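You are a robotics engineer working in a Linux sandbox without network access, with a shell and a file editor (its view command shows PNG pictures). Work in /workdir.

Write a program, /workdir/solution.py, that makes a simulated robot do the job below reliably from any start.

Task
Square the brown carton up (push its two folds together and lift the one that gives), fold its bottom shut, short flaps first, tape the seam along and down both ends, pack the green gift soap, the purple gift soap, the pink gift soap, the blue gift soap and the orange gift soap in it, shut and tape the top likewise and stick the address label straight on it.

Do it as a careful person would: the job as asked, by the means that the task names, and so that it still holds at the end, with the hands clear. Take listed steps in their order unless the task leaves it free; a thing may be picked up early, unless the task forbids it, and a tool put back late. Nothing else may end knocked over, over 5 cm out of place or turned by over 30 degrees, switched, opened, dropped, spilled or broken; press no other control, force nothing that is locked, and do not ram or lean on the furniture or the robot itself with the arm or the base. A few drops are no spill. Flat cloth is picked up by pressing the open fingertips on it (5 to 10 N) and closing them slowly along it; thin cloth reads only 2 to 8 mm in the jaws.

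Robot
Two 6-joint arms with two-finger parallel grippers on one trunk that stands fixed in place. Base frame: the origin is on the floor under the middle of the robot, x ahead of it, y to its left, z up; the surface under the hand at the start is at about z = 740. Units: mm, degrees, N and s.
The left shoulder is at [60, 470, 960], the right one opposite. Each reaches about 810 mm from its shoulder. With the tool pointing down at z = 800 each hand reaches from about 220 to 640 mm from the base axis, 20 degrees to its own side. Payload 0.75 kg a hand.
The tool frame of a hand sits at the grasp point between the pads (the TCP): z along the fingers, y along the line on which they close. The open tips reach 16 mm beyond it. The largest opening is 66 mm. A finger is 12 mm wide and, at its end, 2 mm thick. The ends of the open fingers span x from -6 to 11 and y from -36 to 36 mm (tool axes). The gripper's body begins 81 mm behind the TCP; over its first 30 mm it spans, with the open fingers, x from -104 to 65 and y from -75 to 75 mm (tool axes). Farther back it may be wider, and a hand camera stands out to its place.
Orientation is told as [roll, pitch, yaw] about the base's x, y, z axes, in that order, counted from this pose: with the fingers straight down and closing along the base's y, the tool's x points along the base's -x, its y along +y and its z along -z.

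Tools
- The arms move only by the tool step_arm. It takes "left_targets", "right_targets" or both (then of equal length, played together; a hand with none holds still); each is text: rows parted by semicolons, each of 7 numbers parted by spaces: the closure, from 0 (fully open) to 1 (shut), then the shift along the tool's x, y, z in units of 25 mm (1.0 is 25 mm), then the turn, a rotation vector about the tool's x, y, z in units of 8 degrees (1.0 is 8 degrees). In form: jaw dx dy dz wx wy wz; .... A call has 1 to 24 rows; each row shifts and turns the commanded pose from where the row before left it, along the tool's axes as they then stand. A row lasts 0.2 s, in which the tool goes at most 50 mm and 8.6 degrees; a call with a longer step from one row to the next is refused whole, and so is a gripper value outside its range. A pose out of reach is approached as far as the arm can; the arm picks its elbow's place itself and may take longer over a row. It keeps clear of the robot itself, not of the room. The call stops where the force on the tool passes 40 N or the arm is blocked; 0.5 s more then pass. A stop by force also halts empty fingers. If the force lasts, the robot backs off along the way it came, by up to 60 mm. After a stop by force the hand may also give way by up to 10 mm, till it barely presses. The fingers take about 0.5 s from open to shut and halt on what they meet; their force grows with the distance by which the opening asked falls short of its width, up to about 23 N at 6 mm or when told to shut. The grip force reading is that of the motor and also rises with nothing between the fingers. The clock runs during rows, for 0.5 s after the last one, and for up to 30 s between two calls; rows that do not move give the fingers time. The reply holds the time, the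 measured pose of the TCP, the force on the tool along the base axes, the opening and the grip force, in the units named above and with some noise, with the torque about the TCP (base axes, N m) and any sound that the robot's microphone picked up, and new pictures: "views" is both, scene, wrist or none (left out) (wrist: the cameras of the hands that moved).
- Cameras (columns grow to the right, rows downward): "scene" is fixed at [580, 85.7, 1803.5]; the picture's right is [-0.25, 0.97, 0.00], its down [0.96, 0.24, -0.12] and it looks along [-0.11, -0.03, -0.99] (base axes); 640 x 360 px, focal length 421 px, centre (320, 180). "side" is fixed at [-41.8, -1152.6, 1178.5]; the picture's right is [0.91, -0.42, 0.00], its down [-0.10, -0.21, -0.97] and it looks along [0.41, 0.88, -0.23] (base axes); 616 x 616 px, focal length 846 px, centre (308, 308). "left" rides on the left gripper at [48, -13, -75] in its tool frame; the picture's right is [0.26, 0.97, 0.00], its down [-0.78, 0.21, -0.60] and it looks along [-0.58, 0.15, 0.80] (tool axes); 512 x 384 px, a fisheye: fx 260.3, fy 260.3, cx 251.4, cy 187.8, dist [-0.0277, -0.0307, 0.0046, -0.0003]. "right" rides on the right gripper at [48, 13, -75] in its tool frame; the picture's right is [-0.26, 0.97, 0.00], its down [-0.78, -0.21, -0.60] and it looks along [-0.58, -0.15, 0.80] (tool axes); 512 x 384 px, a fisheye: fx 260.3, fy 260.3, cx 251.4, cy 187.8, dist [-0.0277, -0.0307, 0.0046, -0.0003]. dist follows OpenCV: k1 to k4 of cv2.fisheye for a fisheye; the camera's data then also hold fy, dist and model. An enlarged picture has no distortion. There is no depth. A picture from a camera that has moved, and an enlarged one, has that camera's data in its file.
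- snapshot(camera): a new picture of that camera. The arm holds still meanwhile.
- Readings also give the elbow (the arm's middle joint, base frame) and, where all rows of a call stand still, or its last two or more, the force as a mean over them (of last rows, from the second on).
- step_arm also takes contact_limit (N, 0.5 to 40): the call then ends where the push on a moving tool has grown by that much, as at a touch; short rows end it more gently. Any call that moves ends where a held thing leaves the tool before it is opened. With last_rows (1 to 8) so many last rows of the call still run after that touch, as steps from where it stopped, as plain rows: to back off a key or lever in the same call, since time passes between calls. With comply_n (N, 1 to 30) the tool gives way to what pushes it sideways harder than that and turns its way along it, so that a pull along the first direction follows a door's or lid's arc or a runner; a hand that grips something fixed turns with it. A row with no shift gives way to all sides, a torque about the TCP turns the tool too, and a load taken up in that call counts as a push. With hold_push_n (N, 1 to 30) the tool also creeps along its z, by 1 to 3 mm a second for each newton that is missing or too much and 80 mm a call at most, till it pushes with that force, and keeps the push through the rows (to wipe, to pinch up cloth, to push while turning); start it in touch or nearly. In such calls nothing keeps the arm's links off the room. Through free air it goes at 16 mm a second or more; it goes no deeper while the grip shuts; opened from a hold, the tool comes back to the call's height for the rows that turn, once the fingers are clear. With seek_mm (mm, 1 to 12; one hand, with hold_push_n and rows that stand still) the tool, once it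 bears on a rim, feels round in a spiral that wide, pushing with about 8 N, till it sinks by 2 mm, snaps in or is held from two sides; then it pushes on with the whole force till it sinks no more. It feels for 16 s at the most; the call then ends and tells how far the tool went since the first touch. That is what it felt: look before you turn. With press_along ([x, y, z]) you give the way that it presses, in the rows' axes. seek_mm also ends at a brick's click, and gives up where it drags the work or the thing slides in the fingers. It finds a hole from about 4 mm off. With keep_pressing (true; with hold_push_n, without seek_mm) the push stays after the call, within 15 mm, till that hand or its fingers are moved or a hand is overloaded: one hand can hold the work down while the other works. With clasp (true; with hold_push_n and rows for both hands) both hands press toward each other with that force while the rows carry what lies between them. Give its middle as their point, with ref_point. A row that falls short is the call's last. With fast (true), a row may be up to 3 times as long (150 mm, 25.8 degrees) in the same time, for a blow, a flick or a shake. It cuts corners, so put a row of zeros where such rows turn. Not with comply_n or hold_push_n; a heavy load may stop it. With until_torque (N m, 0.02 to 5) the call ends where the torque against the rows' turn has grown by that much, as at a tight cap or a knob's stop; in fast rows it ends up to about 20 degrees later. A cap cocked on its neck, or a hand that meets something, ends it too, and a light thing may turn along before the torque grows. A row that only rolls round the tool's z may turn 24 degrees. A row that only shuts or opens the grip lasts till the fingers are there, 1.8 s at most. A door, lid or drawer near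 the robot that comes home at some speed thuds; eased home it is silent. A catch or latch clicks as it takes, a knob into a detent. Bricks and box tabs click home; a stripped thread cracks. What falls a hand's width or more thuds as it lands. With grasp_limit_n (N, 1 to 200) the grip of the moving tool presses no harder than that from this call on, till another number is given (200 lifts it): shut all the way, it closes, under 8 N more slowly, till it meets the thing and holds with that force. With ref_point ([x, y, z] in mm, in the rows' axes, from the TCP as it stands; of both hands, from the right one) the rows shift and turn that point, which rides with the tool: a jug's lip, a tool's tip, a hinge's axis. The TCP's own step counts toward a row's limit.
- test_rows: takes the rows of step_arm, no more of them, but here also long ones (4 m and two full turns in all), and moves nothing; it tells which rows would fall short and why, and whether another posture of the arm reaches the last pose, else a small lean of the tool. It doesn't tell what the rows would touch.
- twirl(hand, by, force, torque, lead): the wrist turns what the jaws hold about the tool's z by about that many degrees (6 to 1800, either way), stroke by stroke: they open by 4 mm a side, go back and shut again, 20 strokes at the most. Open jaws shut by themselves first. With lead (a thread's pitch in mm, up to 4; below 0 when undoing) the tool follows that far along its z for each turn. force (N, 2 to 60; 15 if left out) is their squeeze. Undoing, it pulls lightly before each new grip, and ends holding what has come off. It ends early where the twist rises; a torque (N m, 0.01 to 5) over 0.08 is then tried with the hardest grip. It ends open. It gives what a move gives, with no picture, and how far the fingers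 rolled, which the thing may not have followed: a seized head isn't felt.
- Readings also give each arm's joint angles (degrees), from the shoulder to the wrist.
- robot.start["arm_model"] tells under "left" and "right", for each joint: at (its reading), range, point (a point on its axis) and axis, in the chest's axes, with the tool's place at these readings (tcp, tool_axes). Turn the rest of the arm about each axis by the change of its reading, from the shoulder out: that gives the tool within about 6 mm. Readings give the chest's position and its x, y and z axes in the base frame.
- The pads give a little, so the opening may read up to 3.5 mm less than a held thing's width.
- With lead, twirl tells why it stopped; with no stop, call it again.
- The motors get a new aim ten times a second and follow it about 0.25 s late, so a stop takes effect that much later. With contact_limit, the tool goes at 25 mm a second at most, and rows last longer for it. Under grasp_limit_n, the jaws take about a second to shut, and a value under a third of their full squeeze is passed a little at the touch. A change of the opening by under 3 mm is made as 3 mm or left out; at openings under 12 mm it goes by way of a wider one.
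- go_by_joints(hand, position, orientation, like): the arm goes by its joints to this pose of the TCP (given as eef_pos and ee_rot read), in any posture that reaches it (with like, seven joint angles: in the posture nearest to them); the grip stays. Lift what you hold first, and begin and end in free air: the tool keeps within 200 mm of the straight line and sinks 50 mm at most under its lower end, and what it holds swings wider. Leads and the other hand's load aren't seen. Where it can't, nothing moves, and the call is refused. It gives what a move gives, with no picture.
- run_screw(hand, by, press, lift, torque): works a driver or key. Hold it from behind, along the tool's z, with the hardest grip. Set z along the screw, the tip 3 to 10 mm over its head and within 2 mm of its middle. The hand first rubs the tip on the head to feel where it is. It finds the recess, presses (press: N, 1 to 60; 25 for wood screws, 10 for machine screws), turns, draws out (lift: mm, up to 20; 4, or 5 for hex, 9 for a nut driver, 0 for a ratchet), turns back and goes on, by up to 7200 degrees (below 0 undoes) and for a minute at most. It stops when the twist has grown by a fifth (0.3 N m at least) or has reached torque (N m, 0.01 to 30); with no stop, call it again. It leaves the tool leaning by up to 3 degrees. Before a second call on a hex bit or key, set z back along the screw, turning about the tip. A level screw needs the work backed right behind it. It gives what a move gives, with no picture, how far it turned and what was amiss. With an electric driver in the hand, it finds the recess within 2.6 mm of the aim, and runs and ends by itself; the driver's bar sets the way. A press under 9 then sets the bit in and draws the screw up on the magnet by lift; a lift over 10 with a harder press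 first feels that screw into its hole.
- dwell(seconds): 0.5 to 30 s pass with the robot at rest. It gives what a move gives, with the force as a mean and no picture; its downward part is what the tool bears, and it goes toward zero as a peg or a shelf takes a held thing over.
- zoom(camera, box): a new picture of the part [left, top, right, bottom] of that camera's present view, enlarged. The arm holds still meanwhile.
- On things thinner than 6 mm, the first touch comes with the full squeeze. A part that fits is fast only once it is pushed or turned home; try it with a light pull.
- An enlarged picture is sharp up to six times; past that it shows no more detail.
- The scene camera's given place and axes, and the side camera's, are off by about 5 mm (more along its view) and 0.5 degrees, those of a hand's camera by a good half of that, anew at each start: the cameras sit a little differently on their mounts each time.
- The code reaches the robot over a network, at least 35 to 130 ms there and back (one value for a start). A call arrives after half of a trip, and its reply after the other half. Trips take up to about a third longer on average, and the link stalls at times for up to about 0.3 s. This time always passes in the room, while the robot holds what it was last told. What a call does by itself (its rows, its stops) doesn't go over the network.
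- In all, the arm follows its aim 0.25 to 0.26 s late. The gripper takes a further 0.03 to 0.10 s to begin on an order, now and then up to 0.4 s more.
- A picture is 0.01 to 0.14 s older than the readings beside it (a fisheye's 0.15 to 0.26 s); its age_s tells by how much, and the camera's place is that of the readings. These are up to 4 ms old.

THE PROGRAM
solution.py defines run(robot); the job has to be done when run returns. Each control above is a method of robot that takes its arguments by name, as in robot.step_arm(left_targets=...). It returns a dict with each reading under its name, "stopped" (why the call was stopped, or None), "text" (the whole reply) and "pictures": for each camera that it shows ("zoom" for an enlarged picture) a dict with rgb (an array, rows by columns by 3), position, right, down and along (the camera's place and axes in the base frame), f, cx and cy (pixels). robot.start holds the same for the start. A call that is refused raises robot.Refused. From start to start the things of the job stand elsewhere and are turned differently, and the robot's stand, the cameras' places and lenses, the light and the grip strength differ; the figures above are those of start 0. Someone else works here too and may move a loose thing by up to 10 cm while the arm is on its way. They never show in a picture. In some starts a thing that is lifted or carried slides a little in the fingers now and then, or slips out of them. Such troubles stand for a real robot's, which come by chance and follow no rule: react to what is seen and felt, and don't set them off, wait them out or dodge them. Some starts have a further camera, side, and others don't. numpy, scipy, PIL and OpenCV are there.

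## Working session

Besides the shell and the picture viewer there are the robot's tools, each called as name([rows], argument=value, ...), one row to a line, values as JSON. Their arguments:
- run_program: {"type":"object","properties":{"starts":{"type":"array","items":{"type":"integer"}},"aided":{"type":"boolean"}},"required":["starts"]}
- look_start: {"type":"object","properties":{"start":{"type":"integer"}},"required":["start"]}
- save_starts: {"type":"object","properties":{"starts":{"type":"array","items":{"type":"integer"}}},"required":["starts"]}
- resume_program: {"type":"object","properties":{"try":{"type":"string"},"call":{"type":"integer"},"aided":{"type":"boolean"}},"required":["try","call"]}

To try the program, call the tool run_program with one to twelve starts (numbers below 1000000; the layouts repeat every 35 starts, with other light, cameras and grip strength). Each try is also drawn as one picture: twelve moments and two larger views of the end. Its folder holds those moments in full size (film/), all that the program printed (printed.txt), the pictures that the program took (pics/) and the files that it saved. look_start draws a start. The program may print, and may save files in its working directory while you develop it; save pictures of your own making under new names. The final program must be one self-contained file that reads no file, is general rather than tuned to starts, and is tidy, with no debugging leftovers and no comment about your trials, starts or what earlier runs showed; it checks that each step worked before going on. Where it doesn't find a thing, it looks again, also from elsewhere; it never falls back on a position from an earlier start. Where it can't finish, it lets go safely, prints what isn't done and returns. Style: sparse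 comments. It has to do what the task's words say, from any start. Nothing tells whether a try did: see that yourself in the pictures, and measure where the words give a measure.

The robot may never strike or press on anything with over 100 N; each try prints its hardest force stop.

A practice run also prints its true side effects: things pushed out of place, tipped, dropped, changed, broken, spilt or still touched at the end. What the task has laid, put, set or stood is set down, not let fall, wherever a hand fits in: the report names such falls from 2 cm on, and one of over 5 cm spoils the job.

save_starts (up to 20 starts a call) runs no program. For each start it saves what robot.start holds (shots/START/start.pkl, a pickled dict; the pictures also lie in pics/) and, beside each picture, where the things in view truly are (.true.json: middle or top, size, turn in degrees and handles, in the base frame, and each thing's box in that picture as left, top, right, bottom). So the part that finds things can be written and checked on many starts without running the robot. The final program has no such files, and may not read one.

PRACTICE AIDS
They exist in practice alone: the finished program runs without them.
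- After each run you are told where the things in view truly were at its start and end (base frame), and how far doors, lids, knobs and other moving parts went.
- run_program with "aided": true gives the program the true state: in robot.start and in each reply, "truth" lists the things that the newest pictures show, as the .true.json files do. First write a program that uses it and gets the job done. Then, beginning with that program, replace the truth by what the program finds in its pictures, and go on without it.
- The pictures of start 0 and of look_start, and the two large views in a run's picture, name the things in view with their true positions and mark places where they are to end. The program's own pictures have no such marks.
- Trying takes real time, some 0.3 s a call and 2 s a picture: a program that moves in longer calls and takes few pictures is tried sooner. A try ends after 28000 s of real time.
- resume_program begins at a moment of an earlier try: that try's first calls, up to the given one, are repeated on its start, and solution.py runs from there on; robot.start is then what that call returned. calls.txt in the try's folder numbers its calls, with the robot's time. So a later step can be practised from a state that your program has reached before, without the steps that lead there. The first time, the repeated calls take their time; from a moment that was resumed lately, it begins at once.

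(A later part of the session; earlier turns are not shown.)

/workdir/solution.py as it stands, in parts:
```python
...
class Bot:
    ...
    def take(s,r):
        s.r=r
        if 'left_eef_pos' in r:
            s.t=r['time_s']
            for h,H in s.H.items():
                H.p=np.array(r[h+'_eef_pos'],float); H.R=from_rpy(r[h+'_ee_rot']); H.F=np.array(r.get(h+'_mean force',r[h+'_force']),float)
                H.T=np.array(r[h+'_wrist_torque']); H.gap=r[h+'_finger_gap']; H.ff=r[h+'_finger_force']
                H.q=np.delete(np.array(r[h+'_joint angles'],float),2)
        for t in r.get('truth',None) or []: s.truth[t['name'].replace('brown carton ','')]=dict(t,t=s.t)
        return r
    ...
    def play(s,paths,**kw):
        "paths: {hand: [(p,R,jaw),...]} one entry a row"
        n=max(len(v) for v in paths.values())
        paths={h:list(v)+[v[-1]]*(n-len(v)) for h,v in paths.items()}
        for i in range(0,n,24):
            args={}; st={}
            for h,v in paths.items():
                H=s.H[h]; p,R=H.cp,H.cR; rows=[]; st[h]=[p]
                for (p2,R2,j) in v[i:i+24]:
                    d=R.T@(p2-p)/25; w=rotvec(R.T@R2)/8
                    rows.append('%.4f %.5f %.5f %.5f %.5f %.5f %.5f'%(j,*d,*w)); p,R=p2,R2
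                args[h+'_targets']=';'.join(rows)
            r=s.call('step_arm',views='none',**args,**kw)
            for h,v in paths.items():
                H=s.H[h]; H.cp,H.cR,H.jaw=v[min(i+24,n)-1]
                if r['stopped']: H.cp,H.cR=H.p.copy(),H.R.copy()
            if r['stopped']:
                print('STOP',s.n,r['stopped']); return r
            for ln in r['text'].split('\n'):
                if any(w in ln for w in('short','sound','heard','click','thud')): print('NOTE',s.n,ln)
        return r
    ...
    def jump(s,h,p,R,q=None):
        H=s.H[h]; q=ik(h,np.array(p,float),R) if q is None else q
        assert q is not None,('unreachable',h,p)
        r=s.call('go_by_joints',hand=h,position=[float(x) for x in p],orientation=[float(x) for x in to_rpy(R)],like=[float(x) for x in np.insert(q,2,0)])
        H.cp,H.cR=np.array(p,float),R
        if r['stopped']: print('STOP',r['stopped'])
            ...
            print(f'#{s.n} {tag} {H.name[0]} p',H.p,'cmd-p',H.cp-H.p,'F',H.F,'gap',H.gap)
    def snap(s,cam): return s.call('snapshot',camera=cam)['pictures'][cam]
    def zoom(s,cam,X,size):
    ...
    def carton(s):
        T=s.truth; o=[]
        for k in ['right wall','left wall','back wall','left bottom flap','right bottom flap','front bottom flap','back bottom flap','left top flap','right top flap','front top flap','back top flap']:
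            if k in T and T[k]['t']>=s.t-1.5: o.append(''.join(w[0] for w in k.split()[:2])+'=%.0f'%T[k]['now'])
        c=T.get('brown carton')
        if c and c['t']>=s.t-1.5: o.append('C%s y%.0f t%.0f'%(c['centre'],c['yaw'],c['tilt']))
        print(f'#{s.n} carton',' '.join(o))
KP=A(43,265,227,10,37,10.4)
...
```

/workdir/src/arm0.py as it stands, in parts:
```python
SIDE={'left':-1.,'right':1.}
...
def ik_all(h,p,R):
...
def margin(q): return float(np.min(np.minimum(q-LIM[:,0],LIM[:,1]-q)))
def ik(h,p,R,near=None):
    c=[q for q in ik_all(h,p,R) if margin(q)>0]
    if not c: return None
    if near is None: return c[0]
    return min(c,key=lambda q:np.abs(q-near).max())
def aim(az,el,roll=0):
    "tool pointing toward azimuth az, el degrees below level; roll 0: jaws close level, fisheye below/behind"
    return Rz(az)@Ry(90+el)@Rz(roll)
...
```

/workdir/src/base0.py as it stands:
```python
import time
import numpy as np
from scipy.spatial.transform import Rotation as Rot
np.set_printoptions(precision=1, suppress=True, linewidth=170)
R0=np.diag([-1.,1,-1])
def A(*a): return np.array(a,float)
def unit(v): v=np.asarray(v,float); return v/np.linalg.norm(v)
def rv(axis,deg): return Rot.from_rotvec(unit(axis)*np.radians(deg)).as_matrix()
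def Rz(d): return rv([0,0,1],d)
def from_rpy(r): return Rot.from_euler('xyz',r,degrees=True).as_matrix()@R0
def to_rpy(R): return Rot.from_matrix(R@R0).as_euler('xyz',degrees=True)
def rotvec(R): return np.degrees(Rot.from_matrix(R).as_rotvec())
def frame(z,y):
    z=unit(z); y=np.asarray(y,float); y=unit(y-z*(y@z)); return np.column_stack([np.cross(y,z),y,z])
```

View /workdir/v/a.png

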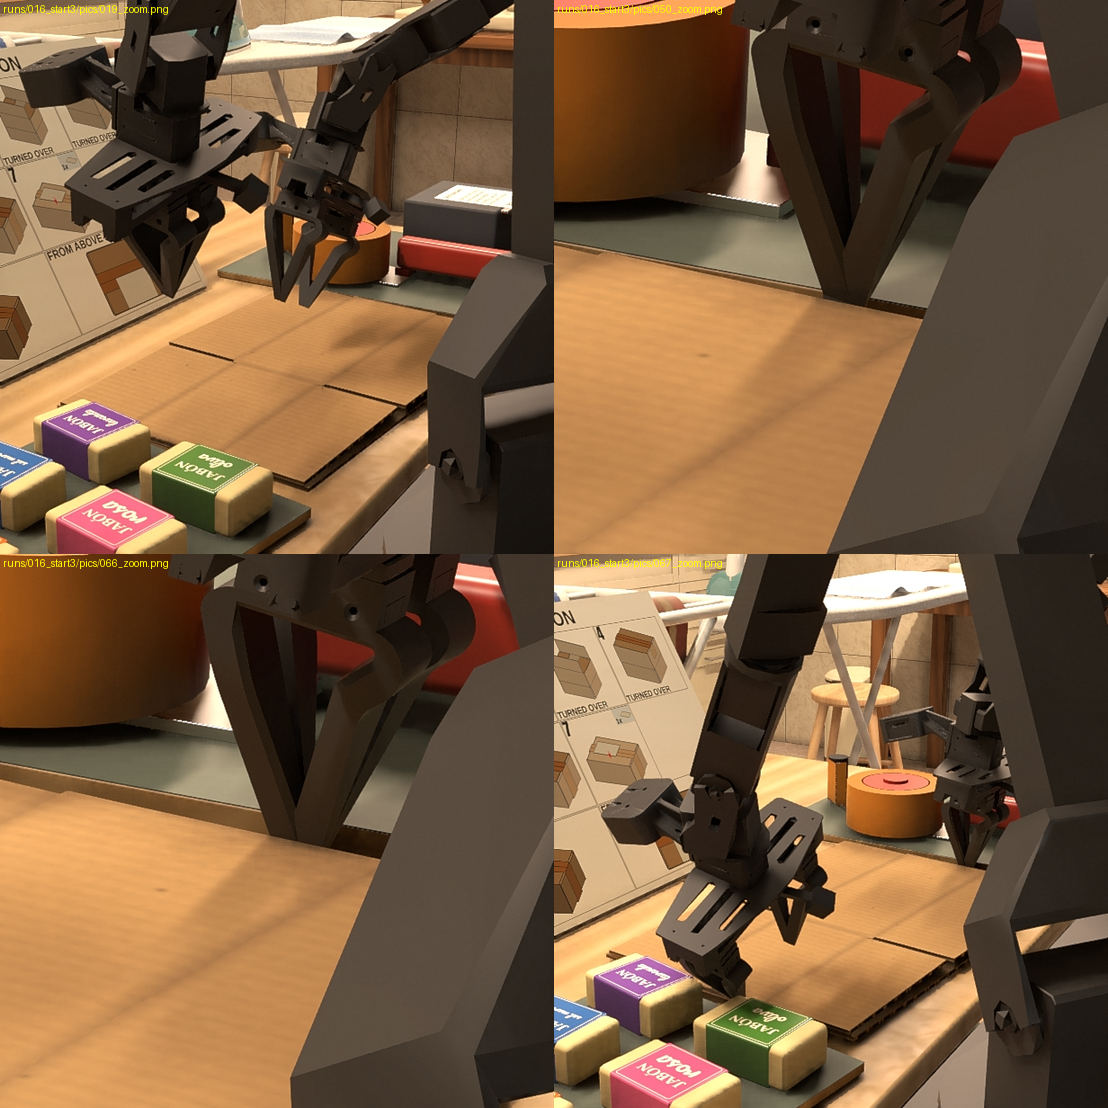

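```bash
cd /workdir; cat > /tmp/t.py <<'E'
exec(open('src/base0.py').read()); exec(open('src/arm0.py').read())
for az in (0,-15,-30,-45):
  for el in (40,50,60):
    for roll in (90,-90):
      R=aim(az,el,roll); p=A(290,50,748)-16*R[:,2]
      print(az,el,roll,[q for q in ik_all('left',p,R) if margin(q)>0], p-199.7*R[:,2])
E
python3 /tmp/t.py; cat idfit.py
```

```text
0 40 90 [array([ 81.2,  44.4, 100.6, -70.2,  53.6,  45.2]), array([  81.2,   44.4,  100.6,  109.8,  -53.6, -134.8])] [124.8  50.  886.6]
0 40 -90 [array([  81.2,   44.4,  100.6,  -70.2,   53.6, -134.8]), array([ 81.2,  44.4, 100.6, 109.8, -53.6,  45.2])] [124.8  50.  886.6]
0 50 90 [array([ 77.7,  41. , 100.3, -59.3,  46.9,  33.1]), array([  77.7,   41. ,  100.3,  120.7,  -46.9, -146.9])] [151.4  50.  913.2]
0 50 -90 [array([  77.7,   41. ,  100.3,  -59.3,   46.9, -146.9]), array([ 77.7,  41. , 100.3, 120.7, -46.9,  33.1])] [151.4  50.  913.2]
0 60 90 [array([ 73.8,  38.8,  98.7, -44.9,  42.9,  17.6]), array([  73.8,   38.8,   98.7,  135.1,  -42.9, -162.4])] [182.2  50.  934.8]
0 60 -90 [array([  73.8,   38.8,   98.7,  -44.9,   42.9, -162.4]), array([ 73.8,  38.8,  98.7, 135.1, -42.9,  17.6])] [182.2  50.  934.8]
-15 40 90 [array([ 79.4,  40.3, 111. , -88.5,  43.7,  51.3]), array([  79.4,   40.3,  111. ,   91.5,  -43.7, -128.7])] [130.4  92.8 886.6]
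-15 40 -90 [array([  79.4,   40.3,  111. ,  -88.5,   43.7, -128.7]), array([ 79.4,  40.3, 111. ,  91.5, -43.7,  51.3])] [130.4  92.8 886.6]
-15 50 90 [array([ 76. ,  37.2, 109. , -73.5,  35.9,  34. ]), array([  76. ,   37.2,  109. ,  106.5,  -35.9, -146. ])] [156.1  85.9 913.2]
-15 50 -90 [array([  76. ,   37.2,  109. ,  -73.5,   35.9, -146. ]), array([ 76. ,  37.2, 109. , 106.5, -35.9,  34. ])] [156.1  85.9 913.2]
-15 60 90 [array([ 72.2,  35.7, 105.5, -51.7,  32.4,  10.3]), array([  72.2,   35.7,  105.5,  128.3,  -32.4, -169.7])] [185.8  77.9 934.8]
-15 60 -90 [array([  72.2,   35.7,  105.5,  -51.7,   32.4, -169.7]), array([ 72.2,  35.7, 105.5, 128.3, -32.4,  10.3])] [185.8  77.9 934.8]
-30 40 90 [array([  75.6,   37.3,  119.3, -113.5,   36.6,   61.7]), array([  75.6,   37.3,  119.3,   66.5,  -36.6, -118.3])] [146.9 132.6 886.6]
-30 40 -90 [array([  75.6,   37.3,  119.3, -113.5,   36.6, -118.3]), array([ 75.6,  37.3, 119.3,  66.5, -36.6,  61.7])] [146.9 132.6 886.6]
-30 50 90 [array([ 72.6,  34.4, 115.9, -94.1,  25.9,  39.7]), array([  72.6,   34.4,  115.9,   85.9,  -25.9, -140.3])] [169.9 119.3 913.2]
-30 50 -90 [array([  72.6,   34.4,  115.9,  -94.1,   25.9, -140.3]), array([ 72.6,  34.4, 115.9,  85.9, -25.9,  39.7])] [169.9 119.3 913.2]
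-30 60 90 [array([ 69.5,  33.3, 110.8, -58.5,  21.9,   2.1])] [196.6 103.9 934.8]
-30 60 -90 [array([ 69.5,  33.3, 110.8, 121.5, -21.9,   2.1])] [196.6 103.9 934.8]
-45 40 90 [array([  69.5,   35.5,  124.9, -144.2,   33. ,   75.2]), array([  69.5,   35.5,  124.9,   35.8,  -33. , -104.8])] [173.2 166.8 886.6]
-45 40 -90 [array([  69.5,   35.5,  124.9, -144.2,   33. , -104.8]), array([ 69.5,  35.5, 124.9,  35.8, -33. ,  75.2])] [173.2 166.8 886.6]
-45 50 90 [array([  67.7,   32.5,  120.5, -126.1,   17.9,   55.3]), array([  67.7,   32.5,  120.5,   53.9,  -17.9, -124.7])] [192.  148.  913.2]
-45 50 -90 [array([  67.7,   32.5,  120.5, -126.1,   17.9, -124.7]), array([ 67.7,  32.5, 120.5,  53.9, -17.9,  55.3])] [192.  148.  913.2]
-45 60 90 [array([ 65.9,  31.7, 114.3, -61.5,  11.7, -10.7]), array([ 65.9,  31.7, 114.3, 118.5, -11.7, 169.3])] [213.7 126.3 934.8]
-45 60 -90 [array([ 65.9,  31.7, 114.3, -61.5,  11.7, 169.3]), array([ 65.9,  31.7, 114.3, 118.5, -11.7, -10.7])] [213.7 126.3 934.8]
import sys,pickle,glob
from solution import *
np.set_printoptions(precision=2)
def jac(h,q):
    p,R=fk(h,q); J=np.zeros((6,6))
    for i in range(6):
        d=np.zeros(6); d[i]=1e-3; p2,R2=fk(h,q+d)
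        J[:3,i]=(p2-p)/1000/np.radians(1e-3); J[3:,i]=rotvec(R2@R.T)/1e-3
    return J
from scipy.optimize import least_squares
for f in sys.argv[1:]:
  D=pickle.load(open(f,'rb'))
  st=pickle.load(open('shots/3/start.pkl','rb'))
  for h in SIDE:
    Js=[np.linalg.inv(jac(h,d[h]['q']).T) for d in D]
    QM=np.array([ik(h,d[h]['p'],d[h]['R'],d[h]['q']) for d in D])
    F=np.array([d[h]['F'] for d in D]); T=np.array([d[h]['T'] for d in D])
    p0=np.array(st[h+'_eef_pos'])
    def E(x):
        dR=Rot.from_rotvec(np.radians(x[:3])).as_matrix()
        return np.array([ik(h,p0+x[3:6]+dR@(d[h]['cp']-p0),dR@d[h]['cR'],d[h]['q']) for d in D])-QM
    def pred(x): return -np.einsum('nij,nj->ni',Js,np.radians(E(x))*x[6:12])
    s=least_squares(lambda x:np.r_[(pred(x)[:,:3]-F).ravel(),x[:6]*.3],np.r_[np.zeros(6),43,265,227,10,37,10],loss='soft_l1',max_nfev=12)
    W=pred(s.x); print(h,s.x,'res',(W[:,:3]-F).std(0),'F',F.std(0),'Tslope',[round(np.polyfit(W[:,3+i],T[:,i],1)[0],2) for i in range(3)])
    e=E(s.x); dq=np.diff(QM,axis=0,prepend=QM[:1])
    print('  up',np.array([e[dq[:,j]>.25,j].mean() for j in range(6)]),'dn',np.array([e[dq[:,j]<-.25,j].mean() for j in range(6)]),'sd',np.array([e[dq[:,j]>.25,j].std() for j in range(6)]),'max',np.abs(e).max(0))
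```

```bash
cd /workdir; sed -i "s/for f in sys.argv\[1:\]:/for f in sys.argv[1:2]:/" idfit.py; python3 idfit.py runs/010_start3/id.pkl; python3 - <<'E'
exec(open('src/base0.py').read()); exec(open('src/arm0.py').read())
import pickle
np.set_printoptions(precision=2)
for f in ['runs/010_start3/id.pkl','runs/010_start41/id.pkl']:
  D=pickle.load(open(f,'rb'))
  for h in SIDE:
    QM=np.array([ik(h,d[h]['p'],d[h]['R'],d[h]['q']) for d in D]); QC=np.array([ik(h,d[h]['cp'],d[h]['cR'],d[h]['q']) for d in D])
    e=QC-QM; dq=np.diff(QM,axis=0,prepend=QM[:1])
    print(f,h,'\n up',np.array([e[dq[:,j]>.25,j].mean() for j in range(6)]),'dn',np.array([e[dq[:,j]<-.25,j].mean() for j in range(6)]),'sd',np.array([e[dq[:,j]>.25,j].std() for j in range(6)]))
E
```

```text
left [  0.22  -0.48   0.41   0.16   0.5    1.48  33.42 157.04 173.52  -1.44   7.92  -2.43] res [2.91 1.83 1.48] F [5.07 3.4  3.16] Tslope [np.float64(0.0), np.float64(0.0), np.float64(0.07)]
  up [ 0.09  0.27  0.26 -0.31 -0.13  0.54] dn [-0.12 -0.8  -0.32 -0.47 -0.38  0.41] sd [0.13 0.17 0.18 0.29 0.25 0.3 ] max [0.65 1.37 0.71 1.2  1.15 1.2 ]
right [  0.9   -0.28  -0.26   1.17   1.15   5.39   7.24 134.91 131.49 -50.28  -0.06  -1.3 ] res [2.75 1.34 1.42] F [5.69 2.87 2.81] Tslope [np.float64(0.01), np.float64(-0.01), np.float64(0.01)]
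  up [ 0.14  0.3   0.26  0.18 -0.15  0.22] dn [-0.02 -0.71 -0.42  0.12 -0.52  0.19] sd [0.2  0.14 0.21 0.24 0.25 0.26] max [0.74 1.5  1.06 0.8  1.05 1.  ]
runs/010_start3/id.pkl left 
 up [ 0.04  0.38  0.28  0.31  0.07 -0.32] dn [-0.23 -0.67 -0.3   0.27 -0.22 -0.37] sd [0.14 0.25 0.21 0.39 0.21 0.37]
runs/010_start3/id.pkl right 
 up [ 0.33  0.62 -0.13 -0.97  0.29  0.72] dn [ 0.23 -0.47 -0.77 -0.78 -0.14  0.8 ] sd [0.24 0.2  0.2  0.42 0.37 0.46]
runs/010_start41/id.pkl left 
 up [-0.    0.45  0.26 -0.02  0.05 -0.13] dn [-0.14 -0.61 -0.51 -0.15 -0.26 -0.19] sd [0.23 0.19 0.33 0.35 0.28 0.37]
runs/010_start41/id.pkl right 
 up [ 0.39  0.59 -0.11 -0.9   0.2   0.75] dn [ 0.27 -0.46 -0.79 -0.88 -0.2   0.8 ] sd [0.2  0.23 0.18 0.34 0.38 0.44]
```

```bash
cd /workdir; cat > src/arm1.py <<'E'
SIDE={'left':-1.,'right':1.}
LIM=np.array([[-175,175],[-104,70],[2,178],[-175,175],[-105,126],[-175,175]],float)
STICK=A(.1,.53,.3,.05,.15,.04)
SAG=A(0,-.26,0,0,-.1,0)
KP=1.8*A(43,265,227,10,37,10.4)
TIP=A(0,0,16)
def Ry(d):
    c,s=np.cos(np.radians(d)),np.sin(np.radians(d)); return np.array([[c,0,s],[0,1,0],[-s,0,c]])
def Rz(d):
    c,s=np.cos(np.radians(d)),np.sin(np.radians(d)); return np.array([[c,-s,0],[s,c,0],[0,0,1]])
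def shoulder(h): return A(60,-470*SIDE[h],960)
def chain(h,q):
    s=SIDE[h]; B=Rz(s*q[0]); U=B@Ry(q[1]); F=B@Ry(q[1]+q[2]); G=F@Rz(s*q[3]); W=G@Ry(q[4]); R=W@Rz(s*q[5])
    o=shoulder(h); e=o+U@A(60,0,300); w=e+F@A(0,0,300)
    return w+199.7*R[:,2],R,[(o,A(0,0,s)),(o,B[:,1]),(e,B[:,1]),(w,s*F[:,2]),(w,G[:,1]),(w,s*R[:,2])]
def fk(h,q): return chain(h,q)[:2]
def jac(h,q,tip=TIP):
    p,R,ax=chain(h,q); X=p+R@tip
    return np.array([np.r_[np.cross(a,X-o)/1000,a] for o,a in ax]).T
def wrap(a): return (a+180)%360-180
def ik_all(h,p,R):
    s=SIDE[h]; w=p-199.7*R[:,2]-shoulder(h)
    d=np.linalg.norm(w); U=np.hypot(60,300)
    if d>U+299: return []
    psi=np.degrees(np.arctan2(w[1],w[0]))
    a=np.degrees(np.arccos(np.clip((U*U+d*d-300**2)/(2*U*d),-1,1)))
    e=180-np.degrees(np.arccos(np.clip((U*U+300**2-d*d)/(2*U*300),-1,1)))
    up=np.degrees(np.arctan2(np.hypot(w[0],w[1]),w[2]))-a
    q2=up-11.31; q4=e+11.31
    W=(Rz(psi)@Ry(q2+q4)).T@R
    out=[]
    for sg in (1,-1):
        b=sg*np.degrees(np.arccos(np.clip(W[2,2],-1,1)))
        al=np.degrees(np.arctan2(sg*W[1,2],sg*W[0,2])); ga=np.degrees(np.arctan2(sg*W[2,1],-sg*W[2,0]))
        out.append(A(s*psi,q2,q4,s*al,b,s*ga))
    return out
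def margin(q): return float(np.min(np.minimum(q-LIM[:,0],LIM[:,1]-q)))
def ik(h,p,R,near=None):
    c=[q for q in ik_all(h,np.asarray(p,float),R) if margin(q)>0]
    if not c: return None
    if near is None: return c[0]
    return min(c,key=lambda q:np.abs(q-near).max())
def aim(az,el,roll=0):
    return Rz(az)@Ry(90+el)@Rz(roll)
class Hand:
    def __init__(s,name):
        s.name=name; s.jaw=0.; s.bias=SAG.copy(); s.lean=np.zeros(6); s.tip=TIP; s.push=np.zeros(3)
    @property
    def X(s): return s.p+s.R@s.tip
    @property
    def gX(s): return s.gp+s.gR@s.tip
    def rest(s):
        s.gp,s.gR,s.gq=s.p.copy(),s.R.copy(),s.q.copy(); s.cp,s.cR=s.gp,s.gR; s.lean=np.zeros(6); s.push=np.zeros(3)
class Bot:
    def __init__(s,robot):
        s.robot=robot; s.H={h:Hand(h) for h in SIDE}; s.truth={}; s.n=0; s.hist=[]
        s.take(robot.start)
        for H in s.H.values(): H.rest()
        s.L,s.R=s.H['left'],s.H['right']
    def take(s,r):
        s.r=r
        if 'left_eef_pos' in r:
            s.t=r['time_s']
            for h,H in s.H.items():
                H.p=np.array(r[h+'_eef_pos'],float); H.R=from_rpy(r[h+'_ee_rot']); H.F=np.array(r.get(h+'_mean force',r[h+'_force']),float)
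                H.T=np.array(r[h+'_wrist_torque']); H.gap=r[h+'_finger_gap']; H.ff=r[h+'_finger_force']
                H.q=np.delete(np.array(r[h+'_joint angles'],float),2)
                q=ik(h,H.p,H.R,H.q)
                if q is not None and abs(H.q[4])>8: H.q=q
        for t in r.get('truth',None) or []: s.truth[t['name'].replace('brown carton ','')]=dict(t,t=s.t)
        return r
    def call(s,f,**k):
        s.n+=1
        return s.take(getattr(s.robot,f)(**k))
    def rows(s,H,path):
        "path: (X,R,jaw,F) a row; gives the commands that make the soft joints follow it"
        out=[]; q0=H.gq; lean=H.lean; cp,cR=H.cp,H.cR
        for X,R,jaw,F in path:
            p=X-R@H.tip; q=ik(H.name,p,R,q0)
            assert q is not None,('unreachable',H.name,X,to_rpy(R))
            lean=np.clip(lean+(q-q0)/0.04,-1,1); q0=q
            p2,R2=fk(H.name,q+H.bias+STICK*lean+np.degrees(jac(H.name,q,H.tip)[:3].T@F/KP))
            k=int(max(np.linalg.norm(p2-cp)/49,np.linalg.norm(rotvec(cR.T@R2))/8.5))+1
            r=rotvec(cR.T@R2)
            for i in range(1,k+1): out.append(dict(cp=cp+(p2-cp)*i/k,cR=cR@rvec(r*i/k),gp=p,gR=R,gq=q,lean=lean,jaw=jaw,push=F))
            cp,cR=p2,R2
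        return out
    def play(s,paths,**kw):
        paths={h:s.rows(s.H[h],v) for h,v in paths.items()}
        n=max(len(v) for v in paths.values())
        paths={h:v+[v[-1]]*(n-len(v)) for h,v in paths.items()}
        for i in range(0,n,24):
            args={}
            for h,v in paths.items():
                H=s.H[h]; p,R=H.cp,H.cR; rows=[]
                for w in v[i:i+24]:
                    rows.append('%.4f %.5f %.5f %.5f %.5f %.5f %.5f'%(w['jaw'],*R.T@(w['cp']-p)/25,*rotvec(R.T@w['cR'])/8)); p,R=w['cp'],w['cR']
                args[h+'_targets']=';'.join(rows)
            r=s.call('step_arm',views='none',**args,**kw)
            for h,v in paths.items():
                H=s.H[h]; H.__dict__.update(v[min(i+24,n)-1])
                if r['stopped']: H.rest()
                s.hist.append(dict(h=h,n=s.n,qc=ik(h,H.cp,H.cR,H.q),q=H.q,gq=H.gq,F=H.F,T=H.T,lean=H.lean))
            if r['stopped']:
                print('STOP',s.n,r['stopped']); return r
            for ln in r['text'].split('\n'):
                if any(w in ln for w in('short','sound','heard','click','thud')): print('NOTE',s.n,ln)
        return r
    def line(s,h,way,v=100,w=40,n=None):
        "way: list of dict(X=,R=,jaw=,F=) or tuples (X,R,jaw,F); None keeps"
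        H=s.H[h]; X,R,j,F=H.gX,H.gR,H.jaw,H.push; out=[]
        for wp in way:
            wp=tuple(wp)+(None,)*(4-len(wp))
            X2=X if wp[0] is None else np.array(wp[0],float); R2=R if wp[1] is None else wp[1]; j=j if wp[2] is None else wp[2]
            F2=F if wp[3] is None else np.array(wp[3],float)
            r=rotvec(R.T@R2); k=n or max(1,int(np.ceil(max(np.linalg.norm(X2-X)/(v*.2),np.linalg.norm(r)/(min(w,38)*.2),np.linalg.norm(F2-F)/3))))
            for i in range(1,k+1): out.append((X+(X2-X)*i/k,R@rvec(r*i/k),j,F+(F2-F)*i/k))
            X,R,F=X2,R2,F2
        return out
    def move(s,h,*way,v=100,w=38,**kw): return s.play({h:s.line(h,way,v,w)},**kw)
    def both(s,wl,wr,v=100,w=38,**kw): return s.play({'left':s.line('left',wl,v,w),'right':s.line('right',wr,v,w)},**kw)
    def grip(s,h,j,rows=3,**kw): H=s.H[h]; return s.play({h:[(H.gX,H.gR,j,H.push)]*rows},**kw)
    def jump(s,h,X,R,q=None):
        H=s.H[h]; p=np.array(X,float)-R@H.tip; q=ik(h,p,R) if q is None else q
        assert q is not None,('unreachable',h,p)
        r=s.call('go_by_joints',hand=h,position=[float(x) for x in p],orientation=[float(x) for x in to_rpy(R)],like=[float(x) for x in np.insert(q,2,0)])
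        H.rest()
        if r['stopped']: print('STOP',r['stopped'])
        else: H.cp,H.cR,H.gp,H.gR=p,R,p,R; H.gq=ik(h,p,R,H.q); H.lean=np.clip((H.gq-H.q-H.bias)/STICK,-1,1)*0
    def trim(s,*hs,n=2,tol=1.0):
        for i in range(n):
            todo=[s.H[h] for h in hs if np.linalg.norm(s.H[h].gX-s.H[h].X)>tol]
            if not todo: break
            for H in todo:
                e=H.gq-H.q; big=np.abs(e)>0.05
                H.bias=H.bias+np.clip(e,-.6,.6)*(np.abs(H.lean)>.99)*big
                H.lean=np.where(big,np.sign(e),H.lean)
            s.play({H.name:[(H.gX,H.gR,H.jaw,H.push)]*2 for H in todo})
    def go(s,h,*way,tol=1.0,**kw):
        r=s.move(h,*way,**kw)
        if not r['stopped']: s.trim(h,tol=tol)
        return r
    def show(s,tag,h=None):
        for H in ([s.H[h]] if h else s.H.values()):
            print(f'#{s.n} {tag} {H.name[0]} X',H.X,'err',H.X-H.gX,'F',H.F,'gap',H.gap)
    def snap(s,cam): return s.call('snapshot',camera=cam)['pictures'][cam]
    def zoom(s,cam,X,size):
        p=s.cams[cam]; Hh,W=p['rgb'].shape[:2]
        d=np.array(X)-p['position']; z=d@p['along']; c=A(p['cx']+p['f']*(d@p['right'])/z,p['cy']+p['f']*(d@p['down'])/z)
        hh=min(size*p['f']/z/2,Hh/2); w=hh*W/Hh
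        c=np.clip(c,[w,hh],[W-w,Hh-hh])
        return s.call('zoom',camera=cam,box=[int(c[0]-w),int(c[1]-hh),int(c[0]+w),int(c[1]+hh)])['pictures']['zoom']
    def carton(s):
        T=s.truth; o=[]
        for k in ['right wall','left wall','back wall','left bottom flap','right bottom flap','front bottom flap','back bottom flap','left top flap','right top flap','front top flap','back top flap']:
            if k in T and T[k]['t']>=s.t-1.5: o.append(''.join(w[0] for w in k.split()[:2])+'=%.0f'%T[k]['now'])
        c=T.get('brown carton')
        if c and c['t']>=s.t-1.5: o.append('C%s y%.0f t%.0f'%(c['centre'],c['yaw'],c['tilt']))
        print(f'#{s.n} carton',' '.join(o))
E
cat >> src/base0.py <<'E'
def rvec(r): return Rot.from_rotvec(np.radians(r)).as_matrix()
E
cat > src/dev.py <<'E'
import pickle,os,glob
KEEP='cp cR gp gR gq lean bias jaw push tip'.split()
def begin(robot,frm=None):
    "frm: (run dir, call) when resumed"
    b=Bot(robot)
    if frm:
        S=pickle.load(open(f'/workdir/runs/{frm[0]}/state.pkl','rb'))
        b.n=frm[1]; b.log={k:v for k,v in S['log'].items() if k<=b.n}; b.cams=S['cams']; b.v={}
        if b.n in b.log and 'v' in b.log[b.n]:
            for h,H in b.H.items(): H.__dict__.update(b.log[b.n][h])
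            b.v=pickle.loads(b.log[b.n]['v']); b.truth=dict(b.log[b.n]['truth'],**b.truth)
        else: print('no mark')
    else:
        b.log={}; b.cams=robot.start['pictures']; b.v={}
    return b
def mark(b,tag=''):
    b.log[b.n]={h:{k:getattr(H,k) for k in KEEP} for h,H in b.H.items()}; b.log[b.n]['v']=pickle.dumps(b.v); b.log[b.n]['truth']=dict(b.truth)
    pickle.dump({'log':b.log,'cams':b.cams,'hist':b.hist},open('state.pkl','wb')); print('MARK',b.n,tag,'t',b.t)
E
cat > mk.sh <<'E'
#!/bin/bash
cd /workdir; cat src/base0.py src/arm1.py src/dev.py "$@" > solution.py; python3 -m py_compile solution.py
E
cat > src/e2.py <<'E'
def run(robot):
    b=begin(robot,('013_start3',15))
    C=A(420,65,740)
    def look(tag):
        b.zoom('side',C+[0,-50,90],480); b.carton(); b.show(tag)
    c=A(411,74,740); u=A(np.sin(np.radians(4)),np.cos(np.radians(4)),0); n=A(u[1],-u[0],0)
    RL=aim(-20,48,90); RR=frame(aim(80,62)[:,2],[0,1,0])
    b.R.tip=A(0,-33,16)
    tr=c+u*(-260-12)+n*-15; e=c-u*22-n*121
    b.jump('right',tr+[0,0,100],RR); b.jump('left',e+[0,0,130],RL)
    b.grip('left',1); b.grip('right',0)
    b.go('right',(tr+[0,0,25],)); b.show('r','right'); b.go('right',(tr+[0,0,7],),v=20); b.show('r','right')
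    top=e+n*20
    b.go('left',(top+[0,0,30],)); b.show('l','left')
    for z in (22,18,14,10,6):
        b.move('left',(top+[0,0,z],),v=15); b.show('l','left')
    z0=b.L.X[2]; b.zoom('side',e,100)
    b.move('left',(top+[0,0,25],),v=30)
    p=e-n*12; b.go('left',(p+[0,0,25],),v=40); p[2]=z0-3; b.go('left',(p,),v=20); b.show('l','left'); b.zoom('side',e,100)
    b.go('left',(p+n*24,),v=15); b.show('l','left'); b.zoom('side',e,100); b.carton()
    mark(b)
E
./mk.sh src/e2.py
```

```text
(no output)
```

resume_program(try="013_start3", call=15, aided=true)

```text
start 3: the program ran to its end; ended at 57 s after 31 calls; force stops 0; side effects: tape board is still touched; picture: runs/017_start3/film.png
truly, at the start (base frame, mm): brown carton middle [445.0, 65.0, 742.0], turned -90.0 degrees; green gift soap middle [340.0, 258.0, 764.0], turned -5.0 degrees; brown carton inside top [405.0, 65.0, 818.0], turned -90.0 degrees; purple gift soap middle [449.0, 242.0, 764.0], turned -13.0 degrees; pink gift soap middle [353.0, 342.0, 764.0], turned -11.0 degrees; blue gift soap middle [461.0, 326.0, 764.0], turned -3.0 degrees; orange gift soap middle [420.0, 418.0, 764.0], turned -6.0 degrees; address label middle [362.0, -396.0, 824.0], turned -90.0 degrees; brown carton back bottom flap middle [361.0, -85.0, 751.0], turned to 0.0 degrees (shut 90.0, open 0.0); brown carton front bottom flap middle [361.0, 65.0, 742.0], turned to 0.0 degrees (shut 90.0, open 0.0); brown carton back wall middle [445.0, -85.0, 751.0], turned to 178.0 degrees (shut 90.0, open 0.0); brown carton right bottom flap middle [365.0, -120.0, 744.0], turned to -0.0 degrees (shut 90.0, open 0.0); brown carton left bottom flap middle [365.0, 100.0, 748.0], turned to 0.0 degrees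 (shut 90.0, open 0.0); brown carton left wall middle [445.0, 100.0, 748.0], turned to 2.0 degrees (shut 90.0, open 0.0); soap board middle [407.0, 334.0, 744.0], turned -9.0 degrees; brown carton back top flap middle [529.0, -85.0, 751.0], turned to 0.0 degrees (shut 90.0, open 0.0)
truly, at the end (base frame, mm): brown carton middle [411.0, 74.0, 742.0], turned -94.0 degrees; green gift soap middle [340.0, 258.0, 764.0], turned -5.0 degrees; brown carton inside top [372.0, 77.0, 818.0], turned -94.0 degrees; purple gift soap middle [449.0, 242.0, 764.0], turned -12.0 degrees; pink gift soap middle [353.0, 342.0, 764.0], turned -10.0 degrees; blue gift soap middle [461.0, 326.0, 764.0], turned -3.0 degrees; orange gift soap middle [420.0, 418.0, 764.0], turned -6.0 degrees; address label middle [362.0, -396.0, 824.0], turned -90.0 degrees; brown carton right wall middle [397.0, -111.0, 744.0], turned to 2.0 degrees (shut 90.0, open 0.0); brown carton right bottom flap middle [317.0, -104.0, 744.0], turned to -0.0 degrees (shut 90.0, open 0.0); brown carton back wall middle [400.0, -75.0, 751.0], turned to 178.0 degrees (shut 90.0, open 0.0); brown carton front bottom flap middle [327.0, 80.0, 742.0], turned to 0.0 degrees (shut 90.0, open 0.0); brown carton back bottom flap middle [316.0, -69.0, 751.0], turned to 0.0 degrees (shut 90.0, open 0.0); brown carton left bottom flap middle [334.0, 115.0, 748.0], turned to 0.0 degrees (shut 90.0, open 0.0); brown carton right top flap middle [477.0, -116.0, 744.0], turned to -0.0 degrees (shut 90.0, open 0.0); brown carton back top flap middle [483.0, -82.0, 751.0], turned to 0.0 degrees (shut 90.0, open 0.0)
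truly, parts that move: brown carton back bottom flap turns from 90 (shut) to 0 (open) degrees: 0 at the start, 0 to 0 on the way, 0 at the end; brown carton front bottom flap turns from 90 (shut) to 0 (open) degrees: 0 at the start, 0 to 0 on the way, 0 at the end; brown carton back wall turns from 90 (shut) to 0 (open) degrees: 178 at the start, 178 to 178 on the way, 178 at the end; brown carton right bottom flap turns from 90 (shut) to 0 (open) degrees: -0 at the start, -0 to -0 on the way, -0 at the end; brown carton left bottom flap turns from 90 (shut) to 0 (open) degrees: 0 at the start, 0 to 0 on the way, 0 at the end; brown carton left wall turns from 90 (shut) to 0 (open) degrees: 2 at the start, 2 to 2 on the way, 2 at the end; brown carton back top flap turns from 90 (shut) to 0 (open) degrees: 0 at the start, 0 to 0 on the way, 0 at the end; brown carton front top flap turns from 90 (shut) to 0 (open) degrees: 0 at the start, 0 to 0 on the way, 0 at the end
no mark
#22 r r X [ 376.8 -196.3  764.7] err [-0.3 -0.  -0.3] F [ 5.   4.3 -9.3] gap 65.8
#25 r r X [ 377.3 -195.2  747.8] err [0.2 1.  0.8] F [-3.4 -2.9  8.4] gap 65.3
NOTE 26 left hand out of reach, approached as far as the arm can: row 4 (row 4: the arm would meet the robot's body; short by 5.0 mm and 0.0 degrees)
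#28 l l X [305.1  61.1 797.5] err [-3.6  2.  27.5] F [-2.1  7.8  5.6] gap 0.0
#29 l l X [305.6  60.9 796.4] err [-3.2  1.8 34.4] F [-2.9  6.7  5.4] gap 0.0
#30 l l X [305.6  60.9 796.4] err [-3.2  1.8 38.4] F [-2.4  8.   5.1] gap 0.0
#31 l l X [305.6  60.9 796.4] err [-3.2  1.8 42.4] F [-1.7  6.6  5.4] gap 0.0
#32 l l X [305.6  60.9 796.4] err [-3.2  1.8 46.4] F [-1.8  6.9  4.5] gap 0.0
#33 l l X [305.6  60.9 796.4] err [-3.2  1.8 50.4] F [-2.   6.4  5.1] gap 0.0
NOTE 37 left hand out of reach, approached as far as the arm can: row 1 (row 1: the arm would meet the robot's body; short by 7.0 mm and 1.0 degrees)
NOTE 38 left hand out of reach, approached as far as the arm can: row 1 (row 1: the arm would meet the robot's body; short by 6.0 mm and 1.0 degrees)
#41 l l X [271.9  64.  835.9] err [-4.9  2.7 42.5] F [-1.1 -0.4  2.9] gap 0.0
#45 l l X [293.7  58.4 827.3] err [-7.  -1.3 33.9] F [-3.2  9.3  1.7] gap 0.0
#46 carton lw=2 bw=178 lb=0 rb=-0 fb=0 bb=0 bt=0 C[411.0, 74.0, 742.0] y-94 t0
MARK 46  t 56.8
```

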